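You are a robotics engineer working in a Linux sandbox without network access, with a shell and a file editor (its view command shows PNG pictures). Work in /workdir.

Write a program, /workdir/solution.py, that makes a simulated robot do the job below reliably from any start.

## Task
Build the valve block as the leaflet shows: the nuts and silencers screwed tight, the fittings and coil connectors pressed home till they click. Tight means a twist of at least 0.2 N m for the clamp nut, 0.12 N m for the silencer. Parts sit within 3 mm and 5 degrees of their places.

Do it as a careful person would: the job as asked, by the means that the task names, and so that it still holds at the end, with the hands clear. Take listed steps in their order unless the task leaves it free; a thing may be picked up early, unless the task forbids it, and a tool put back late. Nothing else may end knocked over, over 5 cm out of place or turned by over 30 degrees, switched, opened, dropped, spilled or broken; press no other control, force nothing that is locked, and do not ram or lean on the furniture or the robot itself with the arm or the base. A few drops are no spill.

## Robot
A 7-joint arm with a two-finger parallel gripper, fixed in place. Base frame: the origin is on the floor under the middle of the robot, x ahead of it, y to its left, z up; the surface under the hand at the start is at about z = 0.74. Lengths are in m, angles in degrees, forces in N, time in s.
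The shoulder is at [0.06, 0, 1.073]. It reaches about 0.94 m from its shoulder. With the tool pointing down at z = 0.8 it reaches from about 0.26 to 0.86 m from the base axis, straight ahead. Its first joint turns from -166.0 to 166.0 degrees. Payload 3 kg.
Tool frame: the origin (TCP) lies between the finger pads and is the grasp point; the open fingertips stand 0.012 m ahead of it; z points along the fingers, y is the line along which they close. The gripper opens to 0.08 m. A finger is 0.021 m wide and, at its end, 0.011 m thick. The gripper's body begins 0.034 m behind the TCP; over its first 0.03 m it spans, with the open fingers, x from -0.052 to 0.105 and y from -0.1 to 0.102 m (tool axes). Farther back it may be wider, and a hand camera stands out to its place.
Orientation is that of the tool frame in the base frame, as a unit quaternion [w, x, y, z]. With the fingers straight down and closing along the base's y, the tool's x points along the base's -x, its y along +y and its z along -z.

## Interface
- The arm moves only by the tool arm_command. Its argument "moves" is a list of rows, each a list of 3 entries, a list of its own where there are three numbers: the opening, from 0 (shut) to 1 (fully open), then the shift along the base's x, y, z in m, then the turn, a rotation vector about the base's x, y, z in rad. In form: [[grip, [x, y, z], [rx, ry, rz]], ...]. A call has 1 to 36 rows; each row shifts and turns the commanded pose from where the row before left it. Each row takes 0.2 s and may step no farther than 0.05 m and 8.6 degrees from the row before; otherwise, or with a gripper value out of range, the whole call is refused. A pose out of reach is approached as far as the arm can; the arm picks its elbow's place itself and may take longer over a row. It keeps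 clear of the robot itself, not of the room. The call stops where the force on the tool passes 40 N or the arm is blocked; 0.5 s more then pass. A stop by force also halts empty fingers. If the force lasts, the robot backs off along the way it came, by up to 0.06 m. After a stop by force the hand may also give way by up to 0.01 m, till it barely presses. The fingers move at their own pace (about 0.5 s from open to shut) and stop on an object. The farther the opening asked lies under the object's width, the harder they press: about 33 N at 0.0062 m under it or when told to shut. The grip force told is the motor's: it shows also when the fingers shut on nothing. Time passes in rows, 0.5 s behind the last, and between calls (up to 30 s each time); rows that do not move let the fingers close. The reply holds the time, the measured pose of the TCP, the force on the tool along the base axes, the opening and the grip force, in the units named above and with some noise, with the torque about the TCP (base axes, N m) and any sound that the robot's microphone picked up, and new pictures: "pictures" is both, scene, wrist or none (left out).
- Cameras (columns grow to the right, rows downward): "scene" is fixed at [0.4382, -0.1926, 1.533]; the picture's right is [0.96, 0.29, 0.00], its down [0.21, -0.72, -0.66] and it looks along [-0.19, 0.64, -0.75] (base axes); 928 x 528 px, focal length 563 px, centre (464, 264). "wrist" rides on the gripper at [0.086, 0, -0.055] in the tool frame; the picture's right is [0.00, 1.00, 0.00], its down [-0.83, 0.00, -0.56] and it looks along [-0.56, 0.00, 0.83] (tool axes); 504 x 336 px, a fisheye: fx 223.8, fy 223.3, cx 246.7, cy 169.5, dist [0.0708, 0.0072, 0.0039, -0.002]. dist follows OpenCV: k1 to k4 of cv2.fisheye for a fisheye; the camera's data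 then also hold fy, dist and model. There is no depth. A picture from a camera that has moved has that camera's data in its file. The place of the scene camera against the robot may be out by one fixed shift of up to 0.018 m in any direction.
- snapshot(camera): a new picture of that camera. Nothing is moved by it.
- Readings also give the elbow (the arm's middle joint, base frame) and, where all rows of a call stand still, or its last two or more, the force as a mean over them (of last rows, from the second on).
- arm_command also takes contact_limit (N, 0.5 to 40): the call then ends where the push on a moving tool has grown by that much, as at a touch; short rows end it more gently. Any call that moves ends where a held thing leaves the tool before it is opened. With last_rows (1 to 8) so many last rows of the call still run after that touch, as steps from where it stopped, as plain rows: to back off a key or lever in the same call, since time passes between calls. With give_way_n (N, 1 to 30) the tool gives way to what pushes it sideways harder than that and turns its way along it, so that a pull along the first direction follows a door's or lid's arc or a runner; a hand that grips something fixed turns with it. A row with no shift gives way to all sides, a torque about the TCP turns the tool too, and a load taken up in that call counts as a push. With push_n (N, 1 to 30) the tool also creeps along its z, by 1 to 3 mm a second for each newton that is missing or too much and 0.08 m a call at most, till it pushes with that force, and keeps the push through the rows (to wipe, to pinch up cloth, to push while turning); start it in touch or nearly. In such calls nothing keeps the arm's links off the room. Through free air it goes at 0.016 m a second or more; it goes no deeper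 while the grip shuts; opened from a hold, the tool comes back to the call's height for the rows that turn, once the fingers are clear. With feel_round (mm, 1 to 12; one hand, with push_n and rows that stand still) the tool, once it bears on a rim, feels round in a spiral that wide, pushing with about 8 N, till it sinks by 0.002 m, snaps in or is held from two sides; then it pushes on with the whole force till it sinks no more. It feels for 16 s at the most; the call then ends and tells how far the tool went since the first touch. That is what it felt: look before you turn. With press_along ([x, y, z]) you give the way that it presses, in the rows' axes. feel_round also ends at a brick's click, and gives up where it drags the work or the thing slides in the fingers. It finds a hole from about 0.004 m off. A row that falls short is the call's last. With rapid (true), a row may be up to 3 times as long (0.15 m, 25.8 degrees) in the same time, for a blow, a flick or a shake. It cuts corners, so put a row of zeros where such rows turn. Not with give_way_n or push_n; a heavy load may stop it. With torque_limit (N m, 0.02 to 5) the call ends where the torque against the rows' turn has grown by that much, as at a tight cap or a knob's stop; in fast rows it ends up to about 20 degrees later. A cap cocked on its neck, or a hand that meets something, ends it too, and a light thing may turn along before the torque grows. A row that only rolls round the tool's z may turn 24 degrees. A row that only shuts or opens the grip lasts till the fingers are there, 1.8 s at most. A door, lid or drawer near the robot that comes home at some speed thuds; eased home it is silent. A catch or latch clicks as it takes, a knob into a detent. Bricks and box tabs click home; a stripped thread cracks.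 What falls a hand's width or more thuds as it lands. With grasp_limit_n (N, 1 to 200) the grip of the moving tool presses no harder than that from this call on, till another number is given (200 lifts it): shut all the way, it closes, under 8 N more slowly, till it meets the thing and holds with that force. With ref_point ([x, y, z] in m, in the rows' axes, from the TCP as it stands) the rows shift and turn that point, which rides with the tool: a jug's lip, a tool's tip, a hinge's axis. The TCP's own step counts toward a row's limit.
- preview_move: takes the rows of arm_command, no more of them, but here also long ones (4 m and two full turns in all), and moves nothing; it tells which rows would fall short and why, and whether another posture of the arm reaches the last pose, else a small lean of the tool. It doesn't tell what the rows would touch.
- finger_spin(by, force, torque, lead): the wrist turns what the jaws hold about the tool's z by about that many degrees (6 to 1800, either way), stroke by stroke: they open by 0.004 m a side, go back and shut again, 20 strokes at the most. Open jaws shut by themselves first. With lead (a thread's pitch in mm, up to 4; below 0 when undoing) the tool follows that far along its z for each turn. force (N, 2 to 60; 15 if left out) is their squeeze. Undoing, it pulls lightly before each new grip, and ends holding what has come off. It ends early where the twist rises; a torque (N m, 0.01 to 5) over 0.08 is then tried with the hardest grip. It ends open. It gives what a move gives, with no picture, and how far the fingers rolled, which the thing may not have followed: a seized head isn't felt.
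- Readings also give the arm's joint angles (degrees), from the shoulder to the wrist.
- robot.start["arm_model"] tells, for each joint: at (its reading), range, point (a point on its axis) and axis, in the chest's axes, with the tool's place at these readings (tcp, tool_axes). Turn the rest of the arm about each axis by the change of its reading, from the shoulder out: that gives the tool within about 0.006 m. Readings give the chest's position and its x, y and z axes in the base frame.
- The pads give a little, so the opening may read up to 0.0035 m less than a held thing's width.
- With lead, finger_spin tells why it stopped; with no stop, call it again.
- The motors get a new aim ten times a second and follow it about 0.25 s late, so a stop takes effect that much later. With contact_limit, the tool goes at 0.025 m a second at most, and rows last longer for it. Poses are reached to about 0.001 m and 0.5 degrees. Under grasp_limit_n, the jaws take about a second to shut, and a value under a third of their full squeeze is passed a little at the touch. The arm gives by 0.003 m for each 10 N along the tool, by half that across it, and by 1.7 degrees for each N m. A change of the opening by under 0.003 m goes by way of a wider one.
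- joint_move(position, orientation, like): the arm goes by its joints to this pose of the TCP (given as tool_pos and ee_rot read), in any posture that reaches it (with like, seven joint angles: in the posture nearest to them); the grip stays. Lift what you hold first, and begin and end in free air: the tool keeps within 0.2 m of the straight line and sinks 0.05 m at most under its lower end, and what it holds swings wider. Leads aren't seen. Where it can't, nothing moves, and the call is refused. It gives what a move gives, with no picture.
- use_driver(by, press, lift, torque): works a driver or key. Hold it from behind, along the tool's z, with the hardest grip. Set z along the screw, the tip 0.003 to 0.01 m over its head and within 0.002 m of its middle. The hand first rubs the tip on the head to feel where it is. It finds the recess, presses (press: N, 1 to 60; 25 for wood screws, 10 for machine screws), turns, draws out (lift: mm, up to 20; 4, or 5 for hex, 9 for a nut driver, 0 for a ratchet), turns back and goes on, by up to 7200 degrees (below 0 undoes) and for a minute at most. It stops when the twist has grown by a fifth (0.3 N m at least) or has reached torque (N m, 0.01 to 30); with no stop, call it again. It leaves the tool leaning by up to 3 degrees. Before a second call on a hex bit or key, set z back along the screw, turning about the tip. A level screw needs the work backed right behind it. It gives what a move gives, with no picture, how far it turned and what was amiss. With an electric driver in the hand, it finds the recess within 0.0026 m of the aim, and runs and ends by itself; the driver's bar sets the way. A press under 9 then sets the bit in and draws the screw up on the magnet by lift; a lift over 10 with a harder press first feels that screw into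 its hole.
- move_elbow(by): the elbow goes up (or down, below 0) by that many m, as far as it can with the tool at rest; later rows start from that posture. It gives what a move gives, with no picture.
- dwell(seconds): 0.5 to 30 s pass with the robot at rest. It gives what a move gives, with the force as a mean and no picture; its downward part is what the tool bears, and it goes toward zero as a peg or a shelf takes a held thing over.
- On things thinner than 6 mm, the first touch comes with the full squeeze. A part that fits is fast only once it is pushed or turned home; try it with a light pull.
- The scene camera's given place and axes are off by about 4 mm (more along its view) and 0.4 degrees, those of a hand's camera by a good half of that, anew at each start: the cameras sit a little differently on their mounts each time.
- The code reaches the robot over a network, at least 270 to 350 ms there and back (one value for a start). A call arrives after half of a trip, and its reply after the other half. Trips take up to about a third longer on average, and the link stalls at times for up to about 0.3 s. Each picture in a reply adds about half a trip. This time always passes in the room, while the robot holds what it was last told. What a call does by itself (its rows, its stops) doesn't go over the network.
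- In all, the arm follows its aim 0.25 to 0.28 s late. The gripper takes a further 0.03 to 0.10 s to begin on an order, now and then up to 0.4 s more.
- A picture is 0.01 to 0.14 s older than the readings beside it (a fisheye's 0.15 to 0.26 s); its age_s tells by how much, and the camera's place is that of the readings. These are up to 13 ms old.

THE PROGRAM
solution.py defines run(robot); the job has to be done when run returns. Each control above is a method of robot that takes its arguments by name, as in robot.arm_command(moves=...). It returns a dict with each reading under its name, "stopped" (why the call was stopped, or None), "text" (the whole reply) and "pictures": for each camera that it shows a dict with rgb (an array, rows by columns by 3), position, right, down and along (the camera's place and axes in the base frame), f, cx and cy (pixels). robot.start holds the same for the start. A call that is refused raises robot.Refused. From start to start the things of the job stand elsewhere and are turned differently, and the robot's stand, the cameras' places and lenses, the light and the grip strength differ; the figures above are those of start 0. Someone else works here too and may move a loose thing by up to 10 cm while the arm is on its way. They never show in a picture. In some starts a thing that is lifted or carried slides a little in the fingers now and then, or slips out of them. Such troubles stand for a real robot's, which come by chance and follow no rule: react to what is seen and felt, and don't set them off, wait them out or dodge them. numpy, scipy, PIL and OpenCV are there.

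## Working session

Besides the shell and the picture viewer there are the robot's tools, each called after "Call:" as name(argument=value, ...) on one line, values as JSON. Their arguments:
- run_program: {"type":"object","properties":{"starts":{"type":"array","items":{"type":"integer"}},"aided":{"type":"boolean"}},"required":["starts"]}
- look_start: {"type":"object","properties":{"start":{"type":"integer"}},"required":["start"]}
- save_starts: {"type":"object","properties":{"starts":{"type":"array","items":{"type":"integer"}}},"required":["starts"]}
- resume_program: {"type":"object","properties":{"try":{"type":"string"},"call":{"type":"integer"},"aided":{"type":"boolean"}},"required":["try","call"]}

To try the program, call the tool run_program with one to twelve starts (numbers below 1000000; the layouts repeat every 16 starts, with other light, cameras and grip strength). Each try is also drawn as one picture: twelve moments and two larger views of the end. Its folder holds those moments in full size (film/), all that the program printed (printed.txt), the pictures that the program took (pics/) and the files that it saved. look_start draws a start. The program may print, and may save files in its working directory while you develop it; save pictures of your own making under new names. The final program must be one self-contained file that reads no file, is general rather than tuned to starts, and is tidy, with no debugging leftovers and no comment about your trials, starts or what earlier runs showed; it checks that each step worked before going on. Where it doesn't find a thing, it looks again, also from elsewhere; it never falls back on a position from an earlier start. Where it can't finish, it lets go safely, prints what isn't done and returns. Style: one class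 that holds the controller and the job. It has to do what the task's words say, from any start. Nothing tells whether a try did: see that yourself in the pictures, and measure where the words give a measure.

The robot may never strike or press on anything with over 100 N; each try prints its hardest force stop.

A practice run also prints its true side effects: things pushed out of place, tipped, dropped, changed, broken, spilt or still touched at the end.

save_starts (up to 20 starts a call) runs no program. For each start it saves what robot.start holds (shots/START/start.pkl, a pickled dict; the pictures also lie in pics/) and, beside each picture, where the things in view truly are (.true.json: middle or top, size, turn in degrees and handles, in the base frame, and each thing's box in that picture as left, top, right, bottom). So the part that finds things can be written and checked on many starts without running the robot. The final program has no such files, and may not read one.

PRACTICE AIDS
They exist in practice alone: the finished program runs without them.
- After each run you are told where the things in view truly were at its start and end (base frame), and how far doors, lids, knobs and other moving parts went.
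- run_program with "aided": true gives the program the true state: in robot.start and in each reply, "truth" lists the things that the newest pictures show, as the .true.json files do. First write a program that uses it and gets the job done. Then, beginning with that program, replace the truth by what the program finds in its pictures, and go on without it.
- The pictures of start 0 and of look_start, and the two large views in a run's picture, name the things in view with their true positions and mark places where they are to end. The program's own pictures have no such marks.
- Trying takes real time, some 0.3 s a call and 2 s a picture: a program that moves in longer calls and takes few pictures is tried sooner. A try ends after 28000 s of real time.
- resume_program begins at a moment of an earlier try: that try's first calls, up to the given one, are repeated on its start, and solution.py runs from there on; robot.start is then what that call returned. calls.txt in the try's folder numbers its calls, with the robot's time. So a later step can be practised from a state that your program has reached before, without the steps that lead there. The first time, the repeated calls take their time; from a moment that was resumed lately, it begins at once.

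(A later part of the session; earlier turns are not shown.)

```bash
cd /workdir; sed -n 1,420p src/h_job.py
```

```text
class ValveBlockJob:
    """The controller and the job. A RuntimeError stands for a mishap, after which the table is looked over anew."""

    def __init__(self, robot):
        self.robot, self.now, self.mishaps = robot, robot.start, (RuntimeError, robot.Refused)
        self.aim, self.opening = self.tool, 1000 * self.now['width']
        self.arm = make_arm(robot.start)
        self.chance = np.random.default_rng(0)
        self.mount, self.table, self.voids = np.eye(4), None, []
        self.held, self.grasp, self.first_grasp = None, None, None
        self.width, self.dangling, self.clicked = 0.0, False, False
        self.seats, self.step, self.setbacks = make_seats(), 1, 0
        kinds = make_handlings()
        self.things = [Record(name=name, shape=shape, kind=kinds.get(name), pose=None, seat=None, failures=[])
                       for name, shape in make_shapes().items()
                       for _ in range(max(1, sum(seat.name == name for seat in self.seats)))]
        self.leaflet, self.manifold, self.holder = self.things[:3]

    # Moving

    @property
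    def tool(self):
        return tool_pose(self.now)

    @property
    def joints(self):
        return np.array(self.now['joint angles'])

    @property
    def hub(self):
        """A place on the table over which the arm has room to all sides."""
        return apply(self.table.pose, 100 * Y)

    def call(self, control, **arguments):
        """Works a control and returns why it stopped, if it did."""
        self.now = getattr(self.robot, control)(**arguments)
        heard = str(self.now.get('heard'))
        self.clicked = (self.clicked or 'snap' in heard or 'click' in heard) and 'pop' not in heard
        if self.held:
            self.check_hold()
        return self.now['stopped']

    def check_hold(self):
        """Notices by the opening when the held part is gone, or has slid down and hangs by a narrower piece."""
        part, width = self.held, 1000 * self.now['width']
        if width < 3:
            self.held, self.aim, self.opening = None, self.tool, RELEASE_GAP
            raise RuntimeError(f'the {part.name} slipped out of the fingers')
        if width < self.width - 6:
            self.aim, self.width = self.tool, width
            self.take(part, self.grasp @ inv(self.tool) @ shift(z=12) @ self.tool, dangling=True)
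            raise RuntimeError(f'the {part.name} slid down in the fingers')

    def glide(self, goal, speed=120.0, turning=40.0, least_rows=1, **limits):
        """Moves the tool along a straight line and returns whether one of the given limits stopped it."""
        way, swing = goal[:3, 3] - self.aim[:3, 3], spin(self.aim, goal)
        rows = max(least_rows, int(np.ceil(max(length(way) / speed, length(swing) / turning) / 0.2)))
        row = [min(self.opening / 80, 1.0), (way / rows / 1000).tolist(), np.radians(swing / rows).tolist()]
        for first in range(0, rows, 36):
            stopped = self.call('arm_command', moves=[row] * min(36, rows - first), **limits)
            if stopped:
                break
        lag = self.tool[:3, 3] - goal[:3, 3]
        if 'push_n' in limits:
            self.aim = self.tool if stopped else shift(z=lag[2] - GIVE * self.now['force'][2]) @ goal
        elif stopped and 'contact_limit' in limits:
            share = 1 + way @ lag / (way @ way + 1e-6)
            self.aim = stepped(self.aim, share * way, np.clip(share, 0, 1) * swing)
        elif stopped or length(lag) > 15:
            self.aim = self.tool
            raise RuntimeError(stopped or 'the arm fell short')
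        else:
            self.aim = goal
        return bool(stopped)

    def creep(self, goal, speed=25.0, force=4.0):
        """Moves the tool gently where nothing should be in the way."""
        if self.glide(goal, speed, contact_limit=force) and length(self.aim[:3, 3] - goal[:3, 3]) > 2:
            raise RuntimeError('the hand met something')

    def grip(self, opening):
        self.opening = opening
        self.glide(self.aim)

    def swing(self, goal, joints):
        """Moves the arm by its joints and returns whether it had a way there."""
        position = (goal[:3, 3] + TABLE_HEIGHT * Z) / 1000
        orientation = np.roll(Rotation.from_matrix(goal[:3, :3]).as_quat(), 1)
        try:
            stopped = self.call('joint_move', position=position.tolist(), orientation=orientation.tolist(),
                                like=joints.tolist())
        except self.robot.Refused:
            return False
        self.aim = self.tool if stopped else goal
        if stopped:
            raise RuntimeError(stopped)
        return True

    def go(self, goal, above=0.0, opening=None):
        """Takes the hand up, across and down to a height above a goal, clear of all that is known."""
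        if self.held:
            points = np.r_[releasing_hand(self.width), apply(inv(self.grasp), self.held.shape.edges.points)]
        else:
            points = hand_points(round(self.opening), round(self.opening))
        ground, stop = self.ground(), shift(z=above) @ goal
        last, costs = postures(self.arm, ground, goal[None])
        if costs[0] == np.inf:
            raise RuntimeError('a goal is out of reach')
        for extra, detours in (0, DETOURS), (30, DETOURS[-3:]), (60, DETOURS[-1:]):
            lowest = max(min(self.aim[2, 3], TRAVEL_HEIGHT), stop[2, 3]) + extra
            tools, joints = plan_route(self.arm, ground, np.array([self.aim, goal]), np.r_[[self.joints], last],
                                       lowest, points, self.hub, detours)
            if tools[0, 2, 3] > self.aim[2, 3] + 1:
                self.glide(tools[0])
            if all(map(self.swing, tools[1:], joints[1:])):
                break
        else:
            raise RuntimeError('the arm finds no way')
        if opening not in (None, self.opening) or self.aim[2, 3] > stop[2, 3] + 1:
            self.opening = self.opening if opening is None else opening
            self.glide(stop, 80)

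    def feel(self):
        """The mean upward force on the tool."""
        self.call('dwell', seconds=1)
        return self.now['force'][2]

    def push(self, force, **feeling):
        """Presses down till the force is borne or a click is heard."""
        for _ in range(4):
            stopped = self.glide(self.aim, least_rows=6, push_n=force, press_along=[0, 0, -1], **feeling)
            if stopped or self.clicked or self.now['force'][2] > 0.6 * force:
                return

    def roll(self, degrees, way=np.zeros(3), pace=23, **limits):
        """Rolls the tool about its own axis, by the pace in each row, and returns how far it got."""
        rows, before, swing = int(abs(degrees) // pace) + 1, self.tool, self.aim[:3, 2] * degrees
        row = [self.opening / 80, (way / rows / 1000).tolist(), np.radians(swing / rows).tolist()]
        if self.call('arm_command', moves=[row] * rows, **limits):
            self.aim = self.tool
            if not limits:
                raise RuntimeError(self.now['stopped'])
            return (spin(self.tool, before)[2] + 10) % 360 - 10
        self.aim = stepped(self.aim, way, swing)
        if 'push_n' in limits:
            self.aim[2, 3] = self.tool[2, 3] - GIVE * limits['push_n']
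        return degrees

    def ease_off(self):
        if self.now['force'][2] > 2:
            self.glide(shift(z=GIVE * self.now['force'][2]) @ self.aim, 10)

    def let_go(self):
        """Takes the push off, opens the fingers a little and draws them up clear."""
        self.held = None
        self.ease_off()
        self.grip(self.width + RELEASE_GAP)
        self.glide(shift(z=25) @ self.aim, 30)

    # Knowing where things are

    def scenery(self, *left_out):
        """Solids and pose of each thing whose place is known."""
        for thing in self.things:
            if thing.seat:
                thing.pose = self.manifold.pose @ thing.seat.place
        if self.held:
            self.held.pose = self.tool @ inv(self.grasp)
        return [(thing.shape.solids, thing.pose) for thing in self.things
                if thing.pose is not None and not any(thing is other for other in left_out)]

    def ground(self, *left_out, step=0):
        """The map of what the hand must keep clear of, with the seats up to a step of the leaflet filled."""
        solids = {thing.name: thing.shape.solids for thing in self.things}
        coming = [(solids[seat.name], self.manifold.pose @ seat.place) for seat in self.seats
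                  if seat.step <= step and not seat.part]
        fixed = [(self.table.walls, self.table.pose), (self.arm.column, np.eye(4))]
        if self.leaflet.pose is not None:
            fixed.append((self.leaflet.shape.solids, self.leaflet.pose @ shift(y=-8)))
        return make_ground(self.table, fixed + self.scenery(self.held, *left_out) + coming)

    def loose_parts(self):
        return [thing for thing in self.things if thing.kind and not thing.seat and thing.pose is not None]

    def expect(self, views, *left_out):
        for view in views:
            expect(view, [(self.table.solids, self.table.pose)] + self.scenery(*left_out))

    def look(self):
        view = make_view(self.robot.snapshot(camera='wrist')['pictures']['wrist'], self.mount)
        view.masks = [(hand_solids(round(1000 * self.now['width']))[:5], self.tool)]
        self.expect([view])
        read_colours(view, view.expected == SHADE['table'])
        return view

    def look_from(self, tools):
        """Views from those of the tool poses that can be reached."""
        ground, hand = self.ground(), hand_points(80, 80)
        costs = rate(self.arm, ground, np.array([tools]), [hand])[0]
        views = []
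        for tool in np.array(tools)[costs < 10]:
            self.go(tool)
            views.append(self.look())
        return views

    def look_at(self, point, distance, last_view, *left_out):
        """A view of a point from a side where nothing hides it, and well away from the last view."""
        tools = down(*point, np.arange(0, 360, 20), [[0], [20], [40]]).reshape(-1, 4, 4) @ shift(z=-distance)
        eyes = apply(tools, apply(inv(self.tool), last_view.pose[:3, 3]))
        costs = rate(self.arm, self.ground(), tools[None], [hand_points(80, 80)])[0]
        costs += length(spin(self.aim, tools)) / 40 + 20 * (1 - length(eyes - last_view.pose[:3, 3]) / 110).clip(0)
        for solids, pose in self.scenery(*left_out):
            costs += 10 * ~in_sight(solids, apply(inv(pose), point + 0 * eyes), apply(inv(pose), eyes))
        return self.look_from([tools[costs.argmin()]])

    def refit(self, thing, views, reach=1.5):
        """Corrects a thing's place on the table, and returns whether the views bear it out."""
        self.expect(views, thing)
        spread = slides(thing.shape, reach) * [1, 1, 0, 0, 0, 1]
        match = settle(thing.shape, thing.pose[None], views, spread, self.chance)
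        if match.quality > thing.shape.doubt and match.seen > 0.15:
            thing.pose = untwisted(thing.shape, match.pose, thing.pose)
            return True
        return False

    def refit_manifold(self, view):
        """Follows the manifold as it creeps, by its own edges and those of the parts that are done."""
        done = [seat for seat in self.seats if seat.done]
        solids = self.manifold.shape.solids + [solid(body.colour, apply(seat.place, body.corners))
                                               for seat in done for body in seat.part.shape.solids]
        block = Record(solids=solids, edges=edge_points(solids, 3), middle=self.manifold.shape.middle)
        for reach in 0, 3:
            if reach and not self.refit(self.manifold, [view], reach):
                raise RuntimeError('the manifold is not where it was')
            self.expect([view], self.manifold, *(seat.part for seat in done))
            self.manifold.pose, _, share = align(block, self.manifold.pose, [view], (1.5, 1.5, 0, 0, 0, 0.6),
                                                 spans=(6, 4, 3, 2, 1.5))
            if share > 0.52:
                return

    def refit_held(self, view, trusted=True):
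        """Corrects the grasp by how the held part is seen: much as it was taken, or slid between the fingers."""
        part, taken = self.held, self.tool @ inv(self.first_grasp)
        self.expect([view], part)
        snug, slid = (settle(part.shape, taken[None], [view], np.array(spread), self.chance, self.tool)
                      for spread in ((0.4, 0.2, 1.5, 0.2, 0.5, 0.2), (2, 0.3, 4, 0.5, 7, 0.5)))
        has_slid = slid.quality > max((1.2 if trusted else 1) * snug.quality, part.shape.doubt)
        self.grasp = inv(untwisted(part.shape, (slid if has_slid else snug).pose, taken)) @ self.tool
        if has_slid:
            self.first_grasp = self.grasp

    def find(self, thing, views):
        """Searches the views for a thing, on the table or lying loose in a seat, and enters it in them."""
        matches = search(thing.shape, views, self.table, self.scenery(thing) + self.voids, self.chance)
        matches += [self.in_seat(thing.shape, seat, views, thing.kind.rest)
                    for seat in self.open_seats(thing) if seat.step <= self.step]
        matches = [match for match in matches if match.quality > thing.shape.doubt and match.seen > 0.3]
        if matches:
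            thing.pose = max(matches, key=lambda match: match.merit).pose
            for view in views:
                paint(view, thing.shape.solids, thing.pose)

    def find_manifold(self, views):
        """Searches the views for the manifold, whatever is seated on it."""
        block = self.manifold, *(seat.part for seat in self.seats)
        self.expect(views, *block)
        matches = search(self.manifold.shape, views, self.table, self.scenery(*block), self.chance)
        best = max(matches, key=lambda match: match.merit, default=None)
        if best and best.quality > 0.7 * self.manifold.shape.doubt:
            self.manifold.pose = best.pose

    def overview(self, spread=0.0):
        """Views of the whole table; with a spread, from places and directions that differ at random."""
        places = [(0, 115, 90), (-0.24, 115, 90), (-0.21, 245, 115), (0.28, 245, 70), (0.24, 115, 90)]
        places = places + spread * self.chance.uniform(-1, 1, (5, 3)) * (0.17, 70, 60)
        return self.look_from([self.table.pose @ down(x * self.table.width, y, 215, yaw) for x, y, yaw in places])

    def corner_views(self, last_view):
        corners = np.array(list(product((-0.38, 0.38), (0.12, 0.72), [20]))) * (self.table.width, self.table.depth, 1)
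        return [view for corner in apply(self.table.pose, corners) for view in self.look_at(corner, 170, last_view)]

    def survey(self, views):
        """Finds everything afresh, and looks again from elsewhere while something is missing."""
        for attempt in range(3):
            if attempt:
                views = views[-5:] + (self.corner_views(views[-1]) if attempt == 1 else self.overview(1.0))
            moved = not self.refit(self.manifold, views)
            for thing in self.things[2:]:
                if not thing.seat and thing is not self.held:
                    thing.pose = None
            if moved:
                self.find_manifold(views)
            self.expect(views)
            for thing in self.things:
                if thing.pose is None:
                    self.find(thing, views)
            self.voids = []
            if all(thing.pose is not None for thing in self.things):
                return

    def come_over_table(self):
        """Finds the table in the scene camera's picture and brings the arm over it with the elbow on top."""
        view = make_view(self.robot.snapshot(camera='scene')['pictures']['scene'])
        self.table = find_table([view], [pale_blue(view)], self.arm.pivots[0])
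        goal = apply(self.table.pose, np.array([0, 115, 280]))
        for _ in range(6):
            roll = 0 if abs(self.joints[2]) < 60 else self.arm.limits[6].mean() - self.joints[6]
            try:
                self.glide(shift(*goal - self.aim[:3, 3]) @ self.aim @ turn(Z, np.clip(roll, -60, 60)))
            except RuntimeError:
                self.aim = self.tool
            if length(goal - self.aim[:3, 3]) < 20 and abs(self.joints[2]) < 60:
                return
            self.call('move_elbow', by=0.3)
        raise RuntimeError('the arm does not come over the table')

    def get_bearings(self):
        """Finds the manifold, calibrates the hand's camera on it, then measures the table and finds the parts."""
        self.mount, self.manifold.pose = np.eye(4), None
        for attempt in range(4):
            views = self.overview(min(attempt + 0.3 * self.setbacks, 1))
            self.leaflet.pose = None
            self.expect(views)
            self.find(self.leaflet, views)
            self.find(self.manifold, views)
            if self.manifold.pose is not None:
                break
        else:
            raise RuntimeError('the manifold is not in sight')
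        x, y = self.manifold.pose[:2, 3] - self.arm.pivots[0, :2]
        frame = shift(*self.manifold.pose[:3, 3]) @ turn(Z, np.degrees(np.arctan2(y, x)))
        close = self.look_from([frame @ down(*place) for place in (
            (0, -30, 120, -85), (30, 0, 120, 0), (60, 0, 130, 0, -25), (-30, 0, 130, 0, 25), (0, 30, 120, 85))])
        self.expect(views + close, self.manifold)
        self.manifold.pose, self.mount, share = align(
            self.manifold.shape, self.manifold.pose, views + close, (10, 10, 0, 0, 0, 2),
            spans=(12, 8, 6, 4, 3, 2, 1.5, 1.5), mount=(4, 4, 4, 0.5, 0.5, 0.5))
        if share < 0.5:
            raise RuntimeError('the views of the manifold do not agree')
        for view in views:
            view.pose = view.given @ self.mount
        masks = [(view.fit[SHADE['table']].reshape(view.rim.shape) > 0.6) & (view.depth > 150) for view in views]
        self.table = find_table(views, masks, self.arm.pivots[0])
        self.refit(self.leaflet, views, 5)
        self.survey(views)

    def inspect(self, part, tool, opening):
        """Looks closely at how a part lies."""
        self.go(tool, max(100 - tool[2, 3], 60), opening)
        views = [self.look()]
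        self.expect(views, part)
        match = identify(part.shape, part.pose, views, self.chance)
        if not stands(match.pose) or not stands(part.pose):
            for _ in range(2):
                views += self.look_at(apply(part.pose, part.shape.middle), 100, views[-1], part)
            self.expect(views, part)
            match = identify(part.shape, part.pose, views, self.chance)
        if match.quality < part.shape.doubt or match.seen < 0.4:
            self.voids.append((part.shape.solids, part.pose))
            raise RuntimeError(f'the {part.name} is not where it was')
        part.pose = untwisted(part.shape, match.pose, part.pose)

    # Choosing what to do

    def open_seats(self, part):
        return [seat for seat in self.seats if seat.name == part.name and not seat.part]

    def seat_poses(self, part):
        places = np.array([seat.place for seat in self.open_seats(part)])
        return (self.manifold.pose @ places[:, None] @ part.kind.twins).reshape(-1, 4, 4)

    def parking_places(self, part, ground):
        """Poses to let a part go at, the poses it then takes, and their costs."""
        places = list(table_places(self.arm, ground, self.table, part))
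        if not part.kind.steady and self.holder.pose is not None:
            places += holder_places(ground, self.holder, part)
        return map(np.array, zip(*places))

    def plan_seating(self, part, pose, ground, cap=np.inf):
        plan = plan_move(self.arm, ground, part, pose, self.seat_poses(part), lean=part.kind.lean, cap=cap)
        plan.seats = plan.cost < np.inf and plan.square
        return plan

    def plan_parking(self, part, ground, cap):
        releases, _, costs = self.parking_places(part, ground)
        plan = plan_move(self.arm, ground, part, part.pose, releases, costs + 12, cap=cap)
        plan.seats = False
        return plan

    def plan(self, part, *left_out, cap=np.inf):
        """How to take a part: straight to its seat if it is due and that goes well, else to an open place."""
        ground, due = self.ground(part, *left_out), self.open_seats(part)[0].step == self.step
        seating = self.plan_seating(part, part.pose, ground, cap if due else 0)
        if seating.cost < 22:
            return seating
        return min(seating, self.plan_parking(part, ground, min(seating.cost, cap)), key=lambda plan: plan.cost)

    def will_be_shut_in(self, part):
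        """Whether the parts of the present step, once seated, would hinder the hand at a later one."""
        if self.open_seats(part)[0].step <= self.step or length(part.pose[:2, 3] - self.manifold.pose[:2, 3]) > 260:
            return False
        now, later = (self.ground(*self.loose_parts(), step=step) for step in (0, self.step))
        cost = plan_move(self.arm, now, part, part.pose).cost
        return cost < np.inf and plan_move(self.arm, later, part, part.pose, cap=cost + 7).cost == np.inf

    def choose(self):
        """The part to move next: the easiest that is due, or else a neighbour that is in the way of one."""
        due = [part for part in self.loose_parts() if self.open_seats(part)[0].step == self.step]
        if not due:
            raise RuntimeError('a part is missing')
        for cap in 12, np.inf:
            best = min((self.plan(part, cap=cap) for part in due), key=lambda plan: plan.cost)
            if best.cost < np.inf:
                return best
        for part, other in product(due, self.loose_parts()):
            near = length(apply(part.pose, part.shape.corners) - other.pose[:3, 3]).min() < 130
            if near and other is not part and self.plan(part, other).cost < np.inf:
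                plan = self.plan(other)
```

```bash
cd /workdir; sed -n 420,760p src/h_job.py
```

```text
                plan = self.plan(other)
                if plan.cost < np.inf:
                    return plan
        return best

    # Handling parts

    def take(self, part, grasp, dangling=False):
        self.held, self.grasp, self.first_grasp, self.dangling = part, grasp, grasp, dangling

    def pick(self, plan):
        """Takes a part as planned, aiming by a last picture."""
        part = plan.part
        part.failures.append(plan.start @ plan.approach)
        self.go(plan.start @ plan.approach, 30, plan.opening)
        part.pose = plan.start
        if not self.refit(part, [self.look()]) or length(part.pose[:3, 3] - plan.start[:3, 3]) > 6:
            raise RuntimeError(f'the {part.name} is not where it was')
        goal, self.width = part.pose @ plan.approach, plan.width
        self.glide(shift(z=24) @ goal, 25)
        self.creep(goal)
        self.grip(0)
        if not -4.5 < 1000 * self.now['width'] - plan.width < (2 if plan.square else 9):
            self.grip(plan.opening)
            raise RuntimeError(f'the fingers did not close squarely on the {part.name}')
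        error = inv(goal) @ self.tool
        self.take(part, plan.grasp @ shift(error[0, 3], 0, error[2, 3]))
        if self.glide(shift(z=12) @ self.aim, 25, contact_limit=10):
            for seat in self.open_seats(part):
                if length((self.manifold.pose @ seat.place - part.pose)[:3, 3]) < 3 + part.kind.rest:
                    return self.leave_in(seat)
            self.let_go()
            raise RuntimeError(f'the {part.name} is caught')
        part.failures.pop()

    def choose_place(self):
        """Where the held part is let go, how high above that the hand is sure to be clear, and how it then lies."""
        part, ground = self.held, self.ground()
        releases, ends, extras = self.parking_places(part, ground)
        later, hand = self.ground(step=self.open_seats(part)[0].step - 1), releasing_hand(self.width)
        options = []
        for spare, penalty in (0, 0), (2, 14), (6, 30), (15, 60):
            costs = rate(self.arm, ground, (shift(z=spare) @ releases @ self.grasp)[None], [hand], extras + penalty)[0]
            for index in np.argsort(costs)[:10]:
                if costs[index] < min(options, default=(np.inf,))[0] - 6:
                    seating = min(self.plan_seating(part, ends[index], later, 30).cost, 30)
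                    options.append((costs[index] + seating, spare, index))
        if not options:
            raise RuntimeError(f'no place to set the {part.name} down')
        _, spare, index = min(options)
        return releases[index], spare, ends[index]

    def park(self):
        """Sets the held part down at an open place from which it can be taken well."""
        part = self.held
        release, spare, end = self.choose_place()
        in_holder = apply(end, part.shape.corners)[:, 2].min() > 1
        self.go(shift(z=spare) @ release @ self.grasp, 25)
        view, before = self.look(), self.holder.pose
        if in_holder and self.refit(self.holder, [view], 3):
            release, end = self.holder.pose @ inv(before) @ [release, end]
        self.refit_held(view)
        target = shift(z=spare) @ release @ self.grasp
        if not self.glide(shift(z=12) @ target, 25, contact_limit=3):
            self.glide(shift(z=-5) @ target, 8, contact_limit=2)
        if in_holder and self.tool[2, 3] > target[2, 3] + 2.5:
            self.push(3, feel_round=3)
            if self.tool[2, 3] > target[2, 3] + 4:
                raise RuntimeError(f'the {part.name} does not go into the holder')
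        if part.kind.topples and release[2, 2] < 0.5:
            self.topple()
        self.let_go()
        part.pose = end

    def topple(self):
        """Pushes the held part, which leans on its edge, over with one finger as the other gets out of its way."""
        self.held, side = None, -np.sign(self.aim[2, 1]) * unit(self.aim[:2, 1])
        self.ease_off()
        for gap, along, up in (4, 3, 0.7), (4, 5, 0.7), (12, 5, 1.5), (12, 4, 0):
            self.opening = self.width + gap
            self.glide(shift(*along * side, up) @ self.aim, 8)

    def drag(self, part):
        """Draws a part that is too hemmed in to be grasped a little way over the table."""
        start, end = plan_drag(self.arm, self.ground(part), part, self.hub)
        self.go(start, 15, 0)
        self.glide(shift(z=-3) @ start, 8, contact_limit=2)
        self.push(3)
        self.glide(end @ inv(start) @ self.aim, 10, contact_limit=10)

    def holds_fast(self):
        """Tries what is between the fingers with a light pull."""
        before = self.aim
        self.glide(shift(z=GIVE * self.feel() + 1.8) @ self.aim, 5)
        fast = self.feel() < -2.5
        self.glide(before, 5)
        return fast

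    def press_home(self, target):
        """Lowers the held part into its seat and presses it; returns whether it went in."""
        kind, self.clicked = self.held.kind, False
        sunk = target[2, 3] + kind.rest + min(4, 0.4 * (kind.entry - kind.rest))
        if not self.glide(shift(z=kind.entry + 3) @ target, 15, contact_limit=4):
            self.glide(shift(z=-3) @ target, 7, contact_limit=4)
        self.push(kind.push)
        if self.tool[2, 3] > sunk and not self.clicked:
            self.push(kind.push, feel_round=3)
            self.push(kind.push)
        if self.tool[2, 3] < sunk and kind.clicks and not self.clicked:
            self.push(1.8 * kind.push)
            return self.clicked or self.holds_fast()
        return self.clicked or self.tool[2, 3] < sunk

    def leave_in(self, seat):
        """Lets go of the held part in a seat and looks whether it stays there."""
        part = self.held
        seat.part, seat.done, part.seat = part, not part.kind.thread, seat
        self.let_go()
        if seat.done:
            self.check_seated([seat], [self.look()])

    def insert(self):
        """Carries the held part to a seat and presses it in."""
        part, poses = self.held, self.seat_poses(self.held)
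        costs = rate(self.arm, self.ground(), (poses @ self.grasp)[None], [releasing_hand(self.width)],
                     lean=part.kind.lean + 5)[0]
        if costs.min() == np.inf:
            return self.park()
        seat = self.open_seats(part)[costs.argmin() // len(part.kind.twins)]
        place = inv(self.manifold.pose) @ poses[costs.argmin()]
        self.go(self.manifold.pose @ place @ self.grasp, max(95 - place[2, 3], 35))
        for attempt in range(4):
            view = self.look()
            self.refit_manifold(view)
            self.refit_held(view, trusted=attempt < 2)
            target = self.manifold.pose @ place @ self.grasp
            if attempt and self.press_home(target):
                return self.leave_in(seat)
            clear = shift(z=part.kind.entry + 14) @ target
            self.ease_off()
            if not attempt:
                self.glide(clear, 40, 20)
            elif self.glide(raised(self.aim, clear[2, 3]), 20, contact_limit=10):
                return self.leave_in(seat)
        self.park()
        raise RuntimeError(f'the {part.name} does not go in')

    def in_seat(self, shape, seat, views, slack):
        """How well the views show a part in a seat, or raised by up to some slack."""
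        poses = shift(z=np.linspace(0, slack, 3)) @ self.manifold.pose @ seat.place
        return settle(shape, poses, views, np.r_[0.5, 0.5, 0.7, 0, 0, 0.5], self.chance)

    def vacate(self, seat):
        seat.part.seat = None
        seat.part, seat.done = None, False

    def check_seated(self, seats, views):
        """Frees a seat whose part is not seen in it."""
        for seat in seats:
            part = seat.part
            self.expect(views, part)
            match = self.in_seat(part.shape, seat, views, 0 if seat.done else part.kind.rest)
            if match.seen > 0.45 and match.quality < 0.45 * part.shape.doubt:
                self.vacate(seat)
                raise RuntimeError(f'the {seat.name} is not in its seat')

    def screwing_arc(self, seat, width):
        """The tool pose from which the hand can roll farthest round a seat, and how far that is."""
        over = self.manifold.pose @ seat.place @ down(0, 0, seat.part.kind.thread.height, 0)
        ground, tools = self.ground(seat.part), over @ turn(Z, [0, 120, 240])
        joints, costs = postures(self.arm, ground, tools)
        off_middle = joints[costs.argmin(), 6] - self.arm.limits[6].mean()
        tools = tools[costs.argmin()] @ turn(Z, np.arange(-140, 141, 4) - off_middle)
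        ends = np.flatnonzero(np.diff(np.r_[0, room(ground, tools, releasing_hand(width)) > 1, 0])).reshape(-1, 2)
        if not len(ends):
            raise RuntimeError(f'no room to turn the {seat.name}')
        first, beyond = max(ends, key=np.ptp)
        spare = max(beyond - first - 60, 0) // 2
        return tools[first + spare], 4 * (beyond - first - 1 - 2 * spare)

    def tighten(self, thread, arc, twists):
        """Turns on in small steps, noting the twist after each, while it is there but not yet enough."""
        rolled = 0
        while rolled + STEP < arc and not is_tight(thread, twists):
            yielding = (0.12 * np.multiply(self.now['force'], (1, 1, 2))).clip(-0.6, 0.6)
            rolled += self.roll(STEP, yielding, pace=3)
            twists.append(self.now['torque'][2])
            if len(twists) > 4 and max(twists[-5:]) < 0.075:
                twists.clear()
                break
        return rolled

    def stroke(self, thread, span, twists):
        """One turn of the hand: briskly while the part runs freely, in steps once it has seated."""
        rolled = 0
        for _ in range(4):
            if not twists and rolled + STEP < span:
                rolled += self.roll(span - rolled, pace=16, push_n=3, torque_limit=0.6 * thread.needed + 0.02)
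            rolled += self.tighten(thread, span - rolled, twists)
        return rolled

    def unscrew(self, seat, start, span):
        """Turns a part back to the start of its thread."""
        for _ in range(int(seat.turned // span) + 2):
            self.grip(self.width + RELEASE_GAP)
            self.roll(span, start[:3, 3] - self.aim[:3, 3])
            self.grip(0)
            self.roll(-span, pace=16)
        seat.turned = 0.0

    def screw(self, seat):
        """Turns a part stroke by stroke till it is tight."""
        part, thread, self.width = seat.part, seat.part.kind.thread, seat.part.kind.widths[0]
        self.go(self.screwing_arc(seat, self.width)[0], 30, self.width + 12)
        view = self.look()
        self.refit_manifold(view)
        self.check_seated([seat], [view])
        start, span = self.screwing_arc(seat, self.width)
        self.creep(start)
        twists, backed_off = [], False
        for _ in range(int(1.5 * thread.run / span) + 8):
            self.grip(0)
            if not -4.5 < 1000 * self.now['width'] - self.width < 2:
                self.let_go()
                raise RuntimeError(f'the fingers did not close squarely on the {seat.name}')
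            rolled = self.stroke(thread, span, twists)
            seat.turned += rolled
            if is_tight(thread, twists) and (backed_off or seat.turned > 0.5 * thread.run):
                seat.done, seat.twist = True, max(twists)
                return self.let_go()
            self.grip(self.width + RELEASE_GAP)
            self.roll(-rolled, start[:3, 3] - self.aim[:3, 3])
            if is_tight(thread, twists):
                self.unscrew(seat, start, span)
                twists, backed_off = [], True
        self.grip(0)
        if self.holds_fast():
            self.let_go()
        else:
            self.vacate(seat)
            self.take(part, inv(shift(z=part.kind.rest) @ part.pose) @ self.tool)
        raise RuntimeError(f'the {seat.name} does not come tight')

    # The job

    def move(self, plan):
        """Inspects a part, plans again by what is seen, and takes it up."""
        part, tool = plan.part, plan.start @ plan.approach
        part.failures.append(tool)
        self.inspect(part, tool, plan.opening)
        part.failures.pop()
        plan = self.plan(part)
        if plan.cost < np.inf:
            self.pick(plan)
        if self.held:
            self.insert() if plan.seats else self.park()

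    def advance(self):
        """Does the next piece of work."""
        waiting = [seat for seat in self.seats if not seat.done]
        loose = [seat for seat in waiting if seat.part]
        if self.held:
            self.insert() if self.open_seats(self.held)[0].step == self.step else self.park()
        elif loose:
            self.screw(loose[0])
        elif waiting[0].step != self.step:
            self.step = waiting[0].step
            for part in self.loose_parts():
                if self.will_be_shut_in(part):
                    plan = self.plan(part)
                    if plan.cost < np.inf:
                        self.move(plan)
        elif (plan := self.choose()).cost < np.inf:
            self.move(plan)
        else:
            self.drag(plan.part)
            raise RuntimeError(f'the {plan.part.name} was hemmed in')

    def reorient(self):
        """Looks the table over, from scratch as long as the work has not begun."""
        if self.step == 1:
            self.come_over_table()
            self.get_bearings()
            return
        self.glide(shift(z=20) @ self.aim, 30)
        self.glide(raised(self.aim, TRAVEL_HEIGHT))
        self.glide(shift(*20 * unit((self.hub - self.aim[:3, 3])[:2])) @ self.aim)
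        if self.held and self.dangling:
            self.park()
        self.survey(self.overview(0.3))

    def build(self):
        """Works till all is done, or till many moves and mishaps in a row have brought no headway."""
        most_done, patience, lost = 0, PATIENCE, True
        while most_done < len(self.seats) and patience > 0:
            try:
                if lost:
                    self.reorient()
                lost, patience = False, patience - 1
                self.advance()
            except self.mishaps as mishap:
                print(f'Setback: {mishap}.')
                lost, patience, self.setbacks = True, patience - 3, self.setbacks + 1
            done = sum(seat.done for seat in self.seats)
            if done > most_done:
                most_done, patience = done, PATIENCE

    def put_down(self):
        """Sets the held part down at an open place or, failing that, right below."""
        try:
            self.park()
        except RuntimeError:
            if self.held:
                self.glide(shift(z=-self.aim[2, 3]) @ self.aim, 25, contact_limit=3)
                self.let_go()

    def finish(self):
        """Builds the block, leaves the hand empty and clear, and tells what is not done."""
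        self.build()
        try:
            if self.held:
                self.put_down()
            self.glide(raised(self.aim, 180))
        except self.mishaps as mishap:
            print(f'While drawing back: {mishap}.')
        faults = [f'{seat.name} not fitted' for seat in self.seats if not seat.done]
        faults += [f'{seat.name} not tight' for seat in self.seats
                   if seat.done and seat.twist and seat.twist < seat.part.kind.thread.needed]
        print('Not done: ' + ', '.join(faults) + '.' if faults else 'The valve block is built.')


def run(robot):
    ValveBlockJob(robot).finish()
```

```bash
cd /workdir; cat src/g_plan.py; cat dev/build.sh; cat dev/probe_wall.py; cat dev/tail.py
```

```text
# Grasps

RELEASE_GAP = 7
STEP = 8  # the turn between two readings of the twist
PATIENCE = 40  # for work without headway, in moves; a mishap counts as four


def handling(holds, symmetry, entry, push, rest=0, lean=33, thread=None,
             steady=True, topples=False, askew=40, clicks=False):
    """How a kind of part is grasped and seated.

    Each hold is the axis along which the fingers close, a width, the middle of the contact and a cost. The
    part looks the same after a turn by its symmetry. At a cost the hand may come askew; the part then turns
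    square between the fingers. The part meets its seat at the entry height and, pushed, sinks to its rest.
    On the table it may stand steadily or not, and may have to be toppled from its edge onto its foot.
    """
    holds = [(*middle, *90 * np.cross(Y, axis), width, cost) for axis, width, middle, cost in holds]
    pad_spots = (0, 7, 0), (0, 3, 1), (0, 9.5, 2), (5, 7, 2), (-5, 7, 2), (5, 9.5, 3), (-5, 9.5, 3)
    gaps = [(16, 0, 0, 0), (9, 0, 0, 2.5), (5, 0, 0, 7)]
    gaps += [(gap, side * slant, side * skew, askew)
             for gap, slant, skew in ((16, 20, 0), (14, 0, 20), (24, 0, 30)) for side in (-1, 1)]
    table = np.array([(*hold, flip, tilt, *spot, *gap) for hold, flip, tilt, spot, gap
                      in product(holds, (0, 180), range(-180, 180, 10), pad_spots, gaps)])
    width, cost, flip, tilt, aside, ahead, off_middle, gap, slant, skew, awkward = table.T[6:]
    contacts, pads = motion(table[:, :6]) @ down(0, 0, 0, flip, tilt), shift(-aside, 0, -ahead)
    return Record(grasps=contacts @ pads, approaches=contacts @ turn(X, slant) @ turn(Z, skew) @ pads,
                  square=slant + skew == 0, widths=width, openings=width + gap, costs=cost + off_middle + awkward,
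                  twins=turn(Z, np.arange(0, 360, symmetry)), entry=entry, push=push, rest=rest, lean=lean,
                  thread=thread, steady=steady, topples=topples, clicks=clicks)


def make_handlings():
    """A thread has the degrees it runs, the tool's height over the seat, the twist needed and the twist aimed at."""
    block = [(Y, 56, (0, 0, 15), 0.5), (Z, 26.2, (0, -12, 13), 4), (X, 22, (0, 0, 20), 4)]
    block += [(X, 22, (0, y, 16), 1 + abs(y) / 8) for y in (-12, 0, 12)]
    valve = handling(block + [(Y, 20.9, (0, 17.3, 33.5), 0), (X, 20.8, (0, 17.3, 33.5), 2)], 360, 8, 12, askew=18)
    bar = [(Y, 16, (x, 0, 7), abs(x) / 12) for x in (0, 9, 16, 23, -16, 35, -35, 50, -50)]
    bar += [(Y, 16, (x, 0, 8.5), 4) for x in (0, 16, -16)] + [(Z, 9.7, (x, 1, 5), abs(x) / 12) for x in (0, 30, -30)]
    silencer = [(Y, 24.4, (0, 0, 19), 0), (Y, 18.6, (0, 0, 34), 6), (Z, 46.5, (0, 0, 23), 9)]
    fitting = [(Y, 14, (0, 0, 19.5), 0), (Y, 14, (0, 0, 24), 1), (Z, 32, (0, 0, 16), 9)]
    return {
        'silencer': handling(silencer, 15, 7, 4, 3, steady=False,
                             thread=Record(run=1060, height=29, needed=0.12, aim=0.17)),
        'fitting': handling(fitting, 15, 9, 10, steady=False, clicks=True),
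        'red valve': valve, 'green valve': valve, 'blue valve': valve,
        'blanking block': handling(block, 180, 8, 12, askew=18),
        'clamp bar': handling(bar, 180, 23, 10, lean=12, topples=True, askew=np.inf),
        'nut': handling([(Y, 26.8, (0, 0, 8), 0), (Z, 16, (0, 0, 8), 9)], 15, 14, 4, 6,
                        thread=Record(run=2100, height=18, needed=0.2, aim=0.29)),
        'connector': handling([(Y, 21.6, (0, 0, 12), 0), (Z, 26, (0, 0, 13), 9)], 90, 7, 10, askew=18, clicks=True),
    }


def is_tight(thread, twists):
    """Whether the twist has twice passed its aim, or is as much as the fingers can give before they slip."""
    return (sum(twist > thread.aim for twist in twists) > 1
            or len(twists) > (12 if max(twists, default=0) > 1.2 * thread.needed else 40))


def make_seats():
    """The places on the manifold, with the leaflet's steps that fill them."""
    steps = ([('silencer', *port, 24) for port in SILENCER_PORTS],
             [('fitting', *port, 22) for port in FITTING_PORTS],
             [(name, x, 16, BLOCK_TOP) for name, x in STATIONS.items()],
             [('clamp bar', 0, 10, 57.5)],
             [('nut', *stud, 67.5) for stud in STUDS],
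             [('connector', x, 33.3, BLOCK_TOP + 40) for name, x in STATIONS.items() if 'valve' in name])
    return [Record(name=name, place=shift(*place), step=number, part=None, done=False, turned=0.0, twist=None)
            for number, step in enumerate(steps, 2) for name, *place in step]


def fits_in_hand(part, index):
    """Whether a grasp leaves the part touched by the pads alone."""
    kind, opening = part.kind, round(part.kind.openings[index])
    closing, coming = hand_points(round(kind.widths[index] + 4), opening), hand_points(opening, opening)
    points = np.r_[apply(kind.grasps[index], closing[length(closing) < 130]),
                   apply(kind.approaches[index], coming[length(coming) < 130])]
    return all((points @ body.planes[:, :3].T + body.planes[:, 3]).max(1).min() > 1.2 for body in part.shape.solids)


def releasing_hand(width):
    return hand_points(round(width), round(width + RELEASE_GAP))


def least_lean(grasps, poses, limit, extras=0.0):
    """For each grasp, the least that its lean costs with the part at any of the poses."""
    ways, index = np.unique(grasps[:, :3, 2].round(4), axis=0, return_inverse=True)
    return (lean_costs(-ways @ poses[:, 2, :3].T, limit) + extras).min(1, initial=np.inf)[index.ravel()]


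def plan_move(arm, ground, part, pose, goals=None, extras=0.0, lean=MAX_LEAN, cap=np.inf):
    """The cheapest grasp that works where a part lies and, if there are goals, at one of them."""
    kind, starts = part.kind, pose @ part.kind.twins
    ahead = np.zeros(len(kind.costs)) if goals is None else least_lean(kind.grasps, goals, lean, extras)
    bounds = kind.costs + least_lean(kind.approaches, starts, MAX_LEAN) + ahead
    best, order = Record(part=part, cost=np.inf), np.argsort(bounds)
    for batch in np.split(order, range(24, len(order), 24)):
        batch = batch[bounds[batch] < cap - 0.7]
        if not len(batch):
            break
        hands = [hand_points(round(kind.widths[index]), round(kind.openings[index])) for index in batch]
        tools = starts @ kind.approaches[batch, None]
        repeats = sum((length(tools[..., :3, 3] - failed[:3, 3]) < 8) & (abs(tools[..., :3, 1] @ failed[:3, 1]) > 0.9)
                      for failed in part.failures)
        picks = rate(arm, ground, tools, hands, kind.costs[batch, None] + 8 * repeats, cap=cap)
        costs = np.where(picks.min(1) + ahead[batch] < cap, picks.min(1), np.inf)
        fit = [row for row in np.flatnonzero(costs < cap) if fits_in_hand(part, batch[row])]
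        if fit and goals is not None:
            costs[fit] = rate(arm, ground, goals @ kind.grasps[batch[fit], None],
                              map(releasing_hand, kind.widths[batch[fit]]), costs[fit, None] + extras, lean, cap).min(1)
        if fit and costs[fit].min() < cap:
            row = fit[costs[fit].argmin()]
            index, cap = batch[row], costs[row]
            best = Record(part=part, cost=cap, start=starts[picks[row].argmin()], square=kind.square[index],
                          approach=kind.approaches[index], grasp=kind.grasps[index],
                          width=kind.widths[index], opening=kind.openings[index])
    return best


def plan_drag(arm, ground, part, hub):
    """Tool poses between which the shut fingers, pressed on a low part, can draw it off a hub and into the open."""
    corners, tilts = apply(part.pose, part.shape.corners), np.array([[0], [-25], [25], [45]])
    peak = corners[corners[:, 2] > corners[:, 2].max() - 1].mean(0)
    tools = (down(*peak, np.arange(0, 360, 20), tilts) @ shift(10 * np.sign(tilts), 0, -12)).reshape(-1, 4, 4)
    joints, headings = postures(arm, ground, tools)[0], turn(Z, np.arange(0, 360, 20)[:, None])
    paths = headings @ shift(np.linspace(0, 45, 6)) @ inv(headings)
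    space = ground.space[cells(ground, paths @ part.pose, part.shape.edges.points)[0]]
    gains = space[:, -1].clip(max=80).mean(1) + length(apply(paths[:, -1], peak) - hub).clip(max=200) / 4
    free = np.flatnonzero((space.min((1, 2)) >= min(space[0, 0].min(), 3)) & (np.ptp(corners[:, 2]) < 30))
    for path in paths[free[np.argsort(-gains[free])]]:
        costs = sum(rate(arm, ground, step @ tools[None], [hand_points(0, 0)])[0] for step in path)
        last, reached = solve(arm, path[-1] @ tools, joints)
        costs[~reached | (room(ground, links(arm, last)[:, 5], arm.wrist) < len(MARGINS))] = np.inf
        if costs.min() < np.inf:
            return path[[0, -1]] @ tools[costs.argmin()]
    raise RuntimeError(f'no way to take hold of the {part.name}')


def set_on(height, poses, corners):
    """Poses moved up or down till the lowest of some corners is at a height."""
    return shift(z=height - apply(poses, corners)[..., 2].min(-1)) @ poses


def table_places(arm, ground, table, part):
    """Open places for each way a part can rest and head, with costs that favour it upright.

    Each is a pose at which the part is let go, perhaps tipped a little, and the pose into which it falls.
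    """
    across, along = np.meshgrid(np.linspace(-0.4, 0.4, 21) * table.width, np.arange(40, 0.7 * table.depth, 25))
    spots = (table.pose @ shift(across.T, along.T)).reshape(3, -1, 4, 4)
    awkward = ((length(spots[..., :2, 3] - arm.pivots[0, :2]) - 520) / 120) ** 2
    corners, outline = part.shape.corners, part.shape.edges.points[::len(part.shape.edges.points) // 40]
    rests = part.shape.rests[0 if part.kind.steady else 1:1 if part.kind.topples else None]
    for rest, yaw in product(rests, range(0, 360, 30)):
        ends = spots @ turn(Z, yaw) @ rest
        space = ground.space[cells(ground, ends, outline)[0]].min(-1)
        crowding = np.where(space > 10, 250 / (space + 1), np.inf) + awkward
        best = range(3), crowding.argmin(1)
        width, depth, height = np.ptp(apply(rest, corners), axis=0)
        tips = [(X, 0)] + [(axis, tip) for axis, base in ((X, depth), (Y, width)) for tip in (-30, -20, 20, 30)
                           if base < 60 and abs(tip) < 0.8 * np.degrees(np.arctan2(base, height))]
        tips += [(X, tip) for tip in (-66, 66) if part.kind.topples]
        for axis, tip in tips:
            releases = set_on(3 * (abs(tip) > 45), spots[best] @ turn(Z, yaw) @ turn(axis, tip) @ rest, corners)
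            yield from zip(releases, ends[best], crowding[best] + 25 * (1 - rest[2, 2]) + abs(tip) / 4)


def holder_places(ground, holder, part):
    """The like for a part that has no foot to stand on, with its stub in a free hole of the holder."""
    shoulder = np.concatenate([body.corners for body in part.shape.solids[1:]])
    for hole in HOLDER_HOLES:
        frames = holder.pose @ shift(*hole) @ turn(Z, np.arange(0, 360, 30))
        ends = set_on(HOLDER_TOP, frames, shoulder)
        if room(ground, shift(z=14) @ ends[:1], part.shape.edges.points)[0] > 2:
            for tip in range(-20, 21, 10):
                releases = set_on(HOLDER_TOP, frames @ turn(Y, tip) @ shift(z=-3.7), shoulder)
                yield from zip(releases, ends, [5 + abs(tip) / 4] * len(ends))
cd /workdir; cat src/[a-h]_*.py > dev/final.py
if [ "$1" = final ]; then cp dev/final.py solution.py; else cat dev/final.py dev/tail.py $1 > solution.py; fi

def run(robot):
    global _job
    _job = j = ValveBlockJob(robot)
    if abs(j.joints[2]) > 100:
        view = make_view(j.robot.snapshot(camera='scene')['pictures']['scene'])
        j.table = find_table([view], [pale_blue(view)], j.arm.pivots[0])
        goal = apply(j.table.pose, np.array([0, 115, 280]))
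        for k in range(3):
            j.glide(shift(*goal - j.aim[:3, 3]) @ j.aim @ turn(Z, 60)); print('glide', _f(j.joints, 0), j.now['elbow'])
            j.call('move_elbow', by=0.3); print('elbow', _f(j.joints, 0), j.now['elbow'])
        j.go(j.table.pose @ down(0, 115, 215, 90)); print('go', _f(j.joints, 0), j.now['elbow'])
        return
    j.come_over_table()
    T = shift(290.24, 311.19) @ turn(Z, -45); Ti = inv(T)
    def tell(tag):
        m = Ti @ links(j.arm, j.joints[None])[0]
        extra = [l for l in j.now['text'].split('\n') if 'leant' in l]
        print(tag, _f((Ti @ j.tool)[:3, 3], 0), _f(j.joints, 0), 'balls', _f(apply(m[5], j.arm.wrist)[:, 0].reshape(4, -1).min(1), 0), 'wc', _f(apply(m[5], j.arm.pivots[5]), 0), 'F', _f(j.now['force']), *extra)
        return extra
    def pose(q): return links(j.arm, np.array([q], float))[0, 6] @ j.arm.tool
    a, b = [69, 42, 4, 98, 9, 57, -156], [71, 51, 0, 83, 17, 83, 19]
    ground = j.ground()
    for q in a, np.add(a, b) / 2, b, [71, 30, 0, 110, 0, 50, 0], [55, 30, 25, 110, -15, 50, 0], [85, 30, -25, 110, 15, 50, 0]:
        P = T @ shift(60, 0, 0) @ Ti @ raised(pose(q), 130)
        qq = solve(j.arm, P[None], np.array(q, float))[0][0]
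        try:
            j.swing(P, qq); print('like', _f(qq, 0)); tell('at')
            for k in range(32):
                j.glide(T @ shift(-5, 0, 0) @ Ti @ j.aim)
                if 'leant' in j.now['text'] or length(j.now['force']) > 5: break
        except RuntimeError as e: print(e)
        tell('touch'); j.glide(T @ shift(80, 0, 0) @ Ti @ j.aim)
    try:
        A, B = raised(pose(a), 110), raised(pose(b), 110)
        j.swing(A, solve(j.arm, A[None], np.array(a, float))[0][0]); tell('A')
        qq = solve(j.arm, B[None], np.array(b, float))[0][0]; print('like', _f(qq, 0)); j.swing(B, qq)
    except RuntimeError as e: print(e)
    tell('B')


# ---- development logging (not part of the final program) ----
import pickle as _pickle, time as _time, traceback as _traceback, sys as _sys
_Job = ValveBlockJob; _T0 = _time.time()
def _f(v, n=1): return '[' + ' '.join(f'{x:.{n}f}' for x in np.ravel(v)) + ']'
class ValveBlockJob(_Job):
    depth, count = 0, 0
    def say(s, *a):
        if not hasattr(s, 'out'): s.out = open('log.txt', 'a')
        print(' ' * s.depth + ' '.join(map(str, a)), file=s.out, flush=True)
    def rel(s, P):
        M = s.manifold.pose if s.manifold.pose is not None else np.eye(4)
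        P = inv(M) @ P
        return _f(P[:3, 3]) + f' lean {np.degrees(np.arccos(np.clip(abs(P[2,2]),0,1))):.0f}{"v" if P[2,2] < 0 else "^"} yaw {np.degrees(np.arctan2(P[1,1], P[0,1])) - 90:.1f}'
    def call(s, control, **a):
        if s.now['t'] > 2300 or _time.time() - _T0 > 75 * 60: raise KeyError('watchdog')
        try: return super().call(control, **a)
        finally:
            s.count += 1; n = s.now
            m = a.get('moves'); mv = f'{len(m)}x {_f(np.sum([r[1] for r in m], 0) * 1000)} r{np.degrees(length(np.sum([r[2] for r in m], 0))):.0f} g{m[0][0] * 80:.0f}' if m else ''
            lim = ' '.join(f'{k[:5]}={v}' for k, v in a.items() if k not in ('moves', 'position', 'orientation', 'like', 'press_along'))
            extra = ' | '.join(l[:150] for l in n['text'].split('\n') if not l.startswith(('t:', 'tool_pos', 'force', 'torque', 'width', 'grasp_f', 'chest', 'elbow', 'pictures', 'joints allow', 'stops so', 'joint angles', 'ee_rot', 'stopped')))
            s.say(f'#{s.count} {n["t"]:.0f}s {control[:5]} {mv} {lim} -> {s.rel(s.tool)} F{_f(n["force"])} Tz{n["torque"][2]:.2f} w{n["width"] * 1000:.1f} g{n["grasp_force"]:.0f}', 'STOP ' + str(n['stopped'])[:45] if n['stopped'] else '', extra.replace("the force on the tool changed by as much as was asked; the commanded pose now lies on the row's line, as far along as the tool got", 'TOUCH'))
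    def state(s):
        return dict(count=s.count, mount=s.mount, tool=s.tool, aim=s.aim, width=s.now['width'], q=s.now['joint angles'], step=s.step,
                    table=s.table and vars(s.table), held=s.held and [t is s.held for t in s.things].index(True), grasp=s.grasp,
                    things=[(t.name, t.pose, t.seat and [k is t.seat for k in s.seats].index(True)) for t in s.things], done=[k.done for k in s.seats])
    def look(s):
        s.count += 1; view = super().look(); view.count = s.count
        with open('looks.pkl', 'ab') as f: _pickle.dump(s.state(), f)
        s.say(f'#{s.count} look'); return view
    def come_over_table(s):
        s.count += 1
        _pickle.dump({k: v for k, v in s.robot.start.items() if k != 'pictures'}, open('start.pkl', 'wb'))
        return super().come_over_table()
def _describe(s, x):
    if isinstance(x, Record) and hasattr(x, 'shape'): return x.name + (' ' + s.rel(x.pose) if x.pose is not None else '')
    if isinstance(x, Record) and hasattr(x, 'cost'):
        return f'plan {x.part.name} cost {x.cost:.1f} seats {x.seats}' + (f' w{x.width:.0f}/{x.opening:.0f} at {s.rel(x.start @ x.approach)}' if x.cost < np.inf else '')
    if isinstance(x, Record) and hasattr(x, 'place'): return f'seat {x.name} {x.place[0, 3]:.0f}'
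    if isinstance(x, tuple) and len(x) == 3: return f'release {s.rel(x[0])} spare {x[1]} end {s.rel(x[2])}'
    if isinstance(x, (bool, np.bool_, float, str)): return f'{x:.3f}' if isinstance(x, float) else str(x)
    return ''
def _wrap(name):
    def method(s, *a, **k):
        s.say(f'>{name}', *(_describe(s, x) for x in a)); s.depth += 1; t0 = _time.process_time(); r = None
        try:
            r = getattr(_Job, name)(s, *a, **k); return r
        except RuntimeError as e:
            if not hasattr(e, 'told'): e.told = True; s.say('MISHAP', e)
            raise
        finally:
            s.depth -= 1
            if name == 'survey':
                for t in s.things: s.say('   ', _describe(s, t), '' if t.pose is None else _f(apply(t.pose, t.shape.middle) + 740 * Z, 0))
            if name in ('refit_held', 'pick') and s.held: s.say('  grasp', _f(inv(s.grasp)[:3, 3]), _f(inv(s.grasp)[:3, 2], 3))
            if name in _TOLD or r is not None: s.say(f'<{name}', _describe(s, r), *(_describe(s, x) for x in a[:1] if name in _TOLD), f'cpu {_time.process_time() - t0:.1f}')
    setattr(ValveBlockJob, name, method)
_TOLD = ('inspect', 'refit', 'survey', 'get_bearings', 'move')
for _n in 'get_bearings survey inspect refit refit_manifold refit_held plan choose pick park holds_fast press_home insert check_seated screw unscrew leave_in vacate move let_go topple drag check_block choose_place corner_views'.split():
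    if hasattr(_Job, _n): _wrap(_n)
_settle = settle
def settle(shape, poses, views, *a, **k):
    m = _settle(shape, poses, views, *a, **k)
    who = _sys._getframe(1)
    while who.f_code.co_name.startswith('<'): who = who.f_back
    if who.f_code.co_name != 'identify': _job.say(f'  settle q{m.quality:.2f} seen{m.seen:.2f} moved {_f(m.pose[:3, 3] - poses[0][:3, 3])} {_f(spin(poses[0], m.pose))}')
    return m
_identify = identify
def identify(shape, near, views, chance):
    m = _identify(shape, near, views, chance); _job.say(f'  identify q{m.quality:.2f} seen{m.seen:.2f}', _job.rel(m.pose)); return m
def run(robot):
    global _job
    _job = ValveBlockJob(robot)
    try: _job.finish()
    except Exception: _job.say(_traceback.format_exc()); print(_traceback.format_exc()[-600:])
    print('twists', [round(k.twist, 2) for k in _job.seats if k.twist], f'real {_time.time() - _T0:.0f}')
    print(f't {_job.now["t"]:.0f} calls {_job.count} cpu {_time.process_time():.0f}')
```

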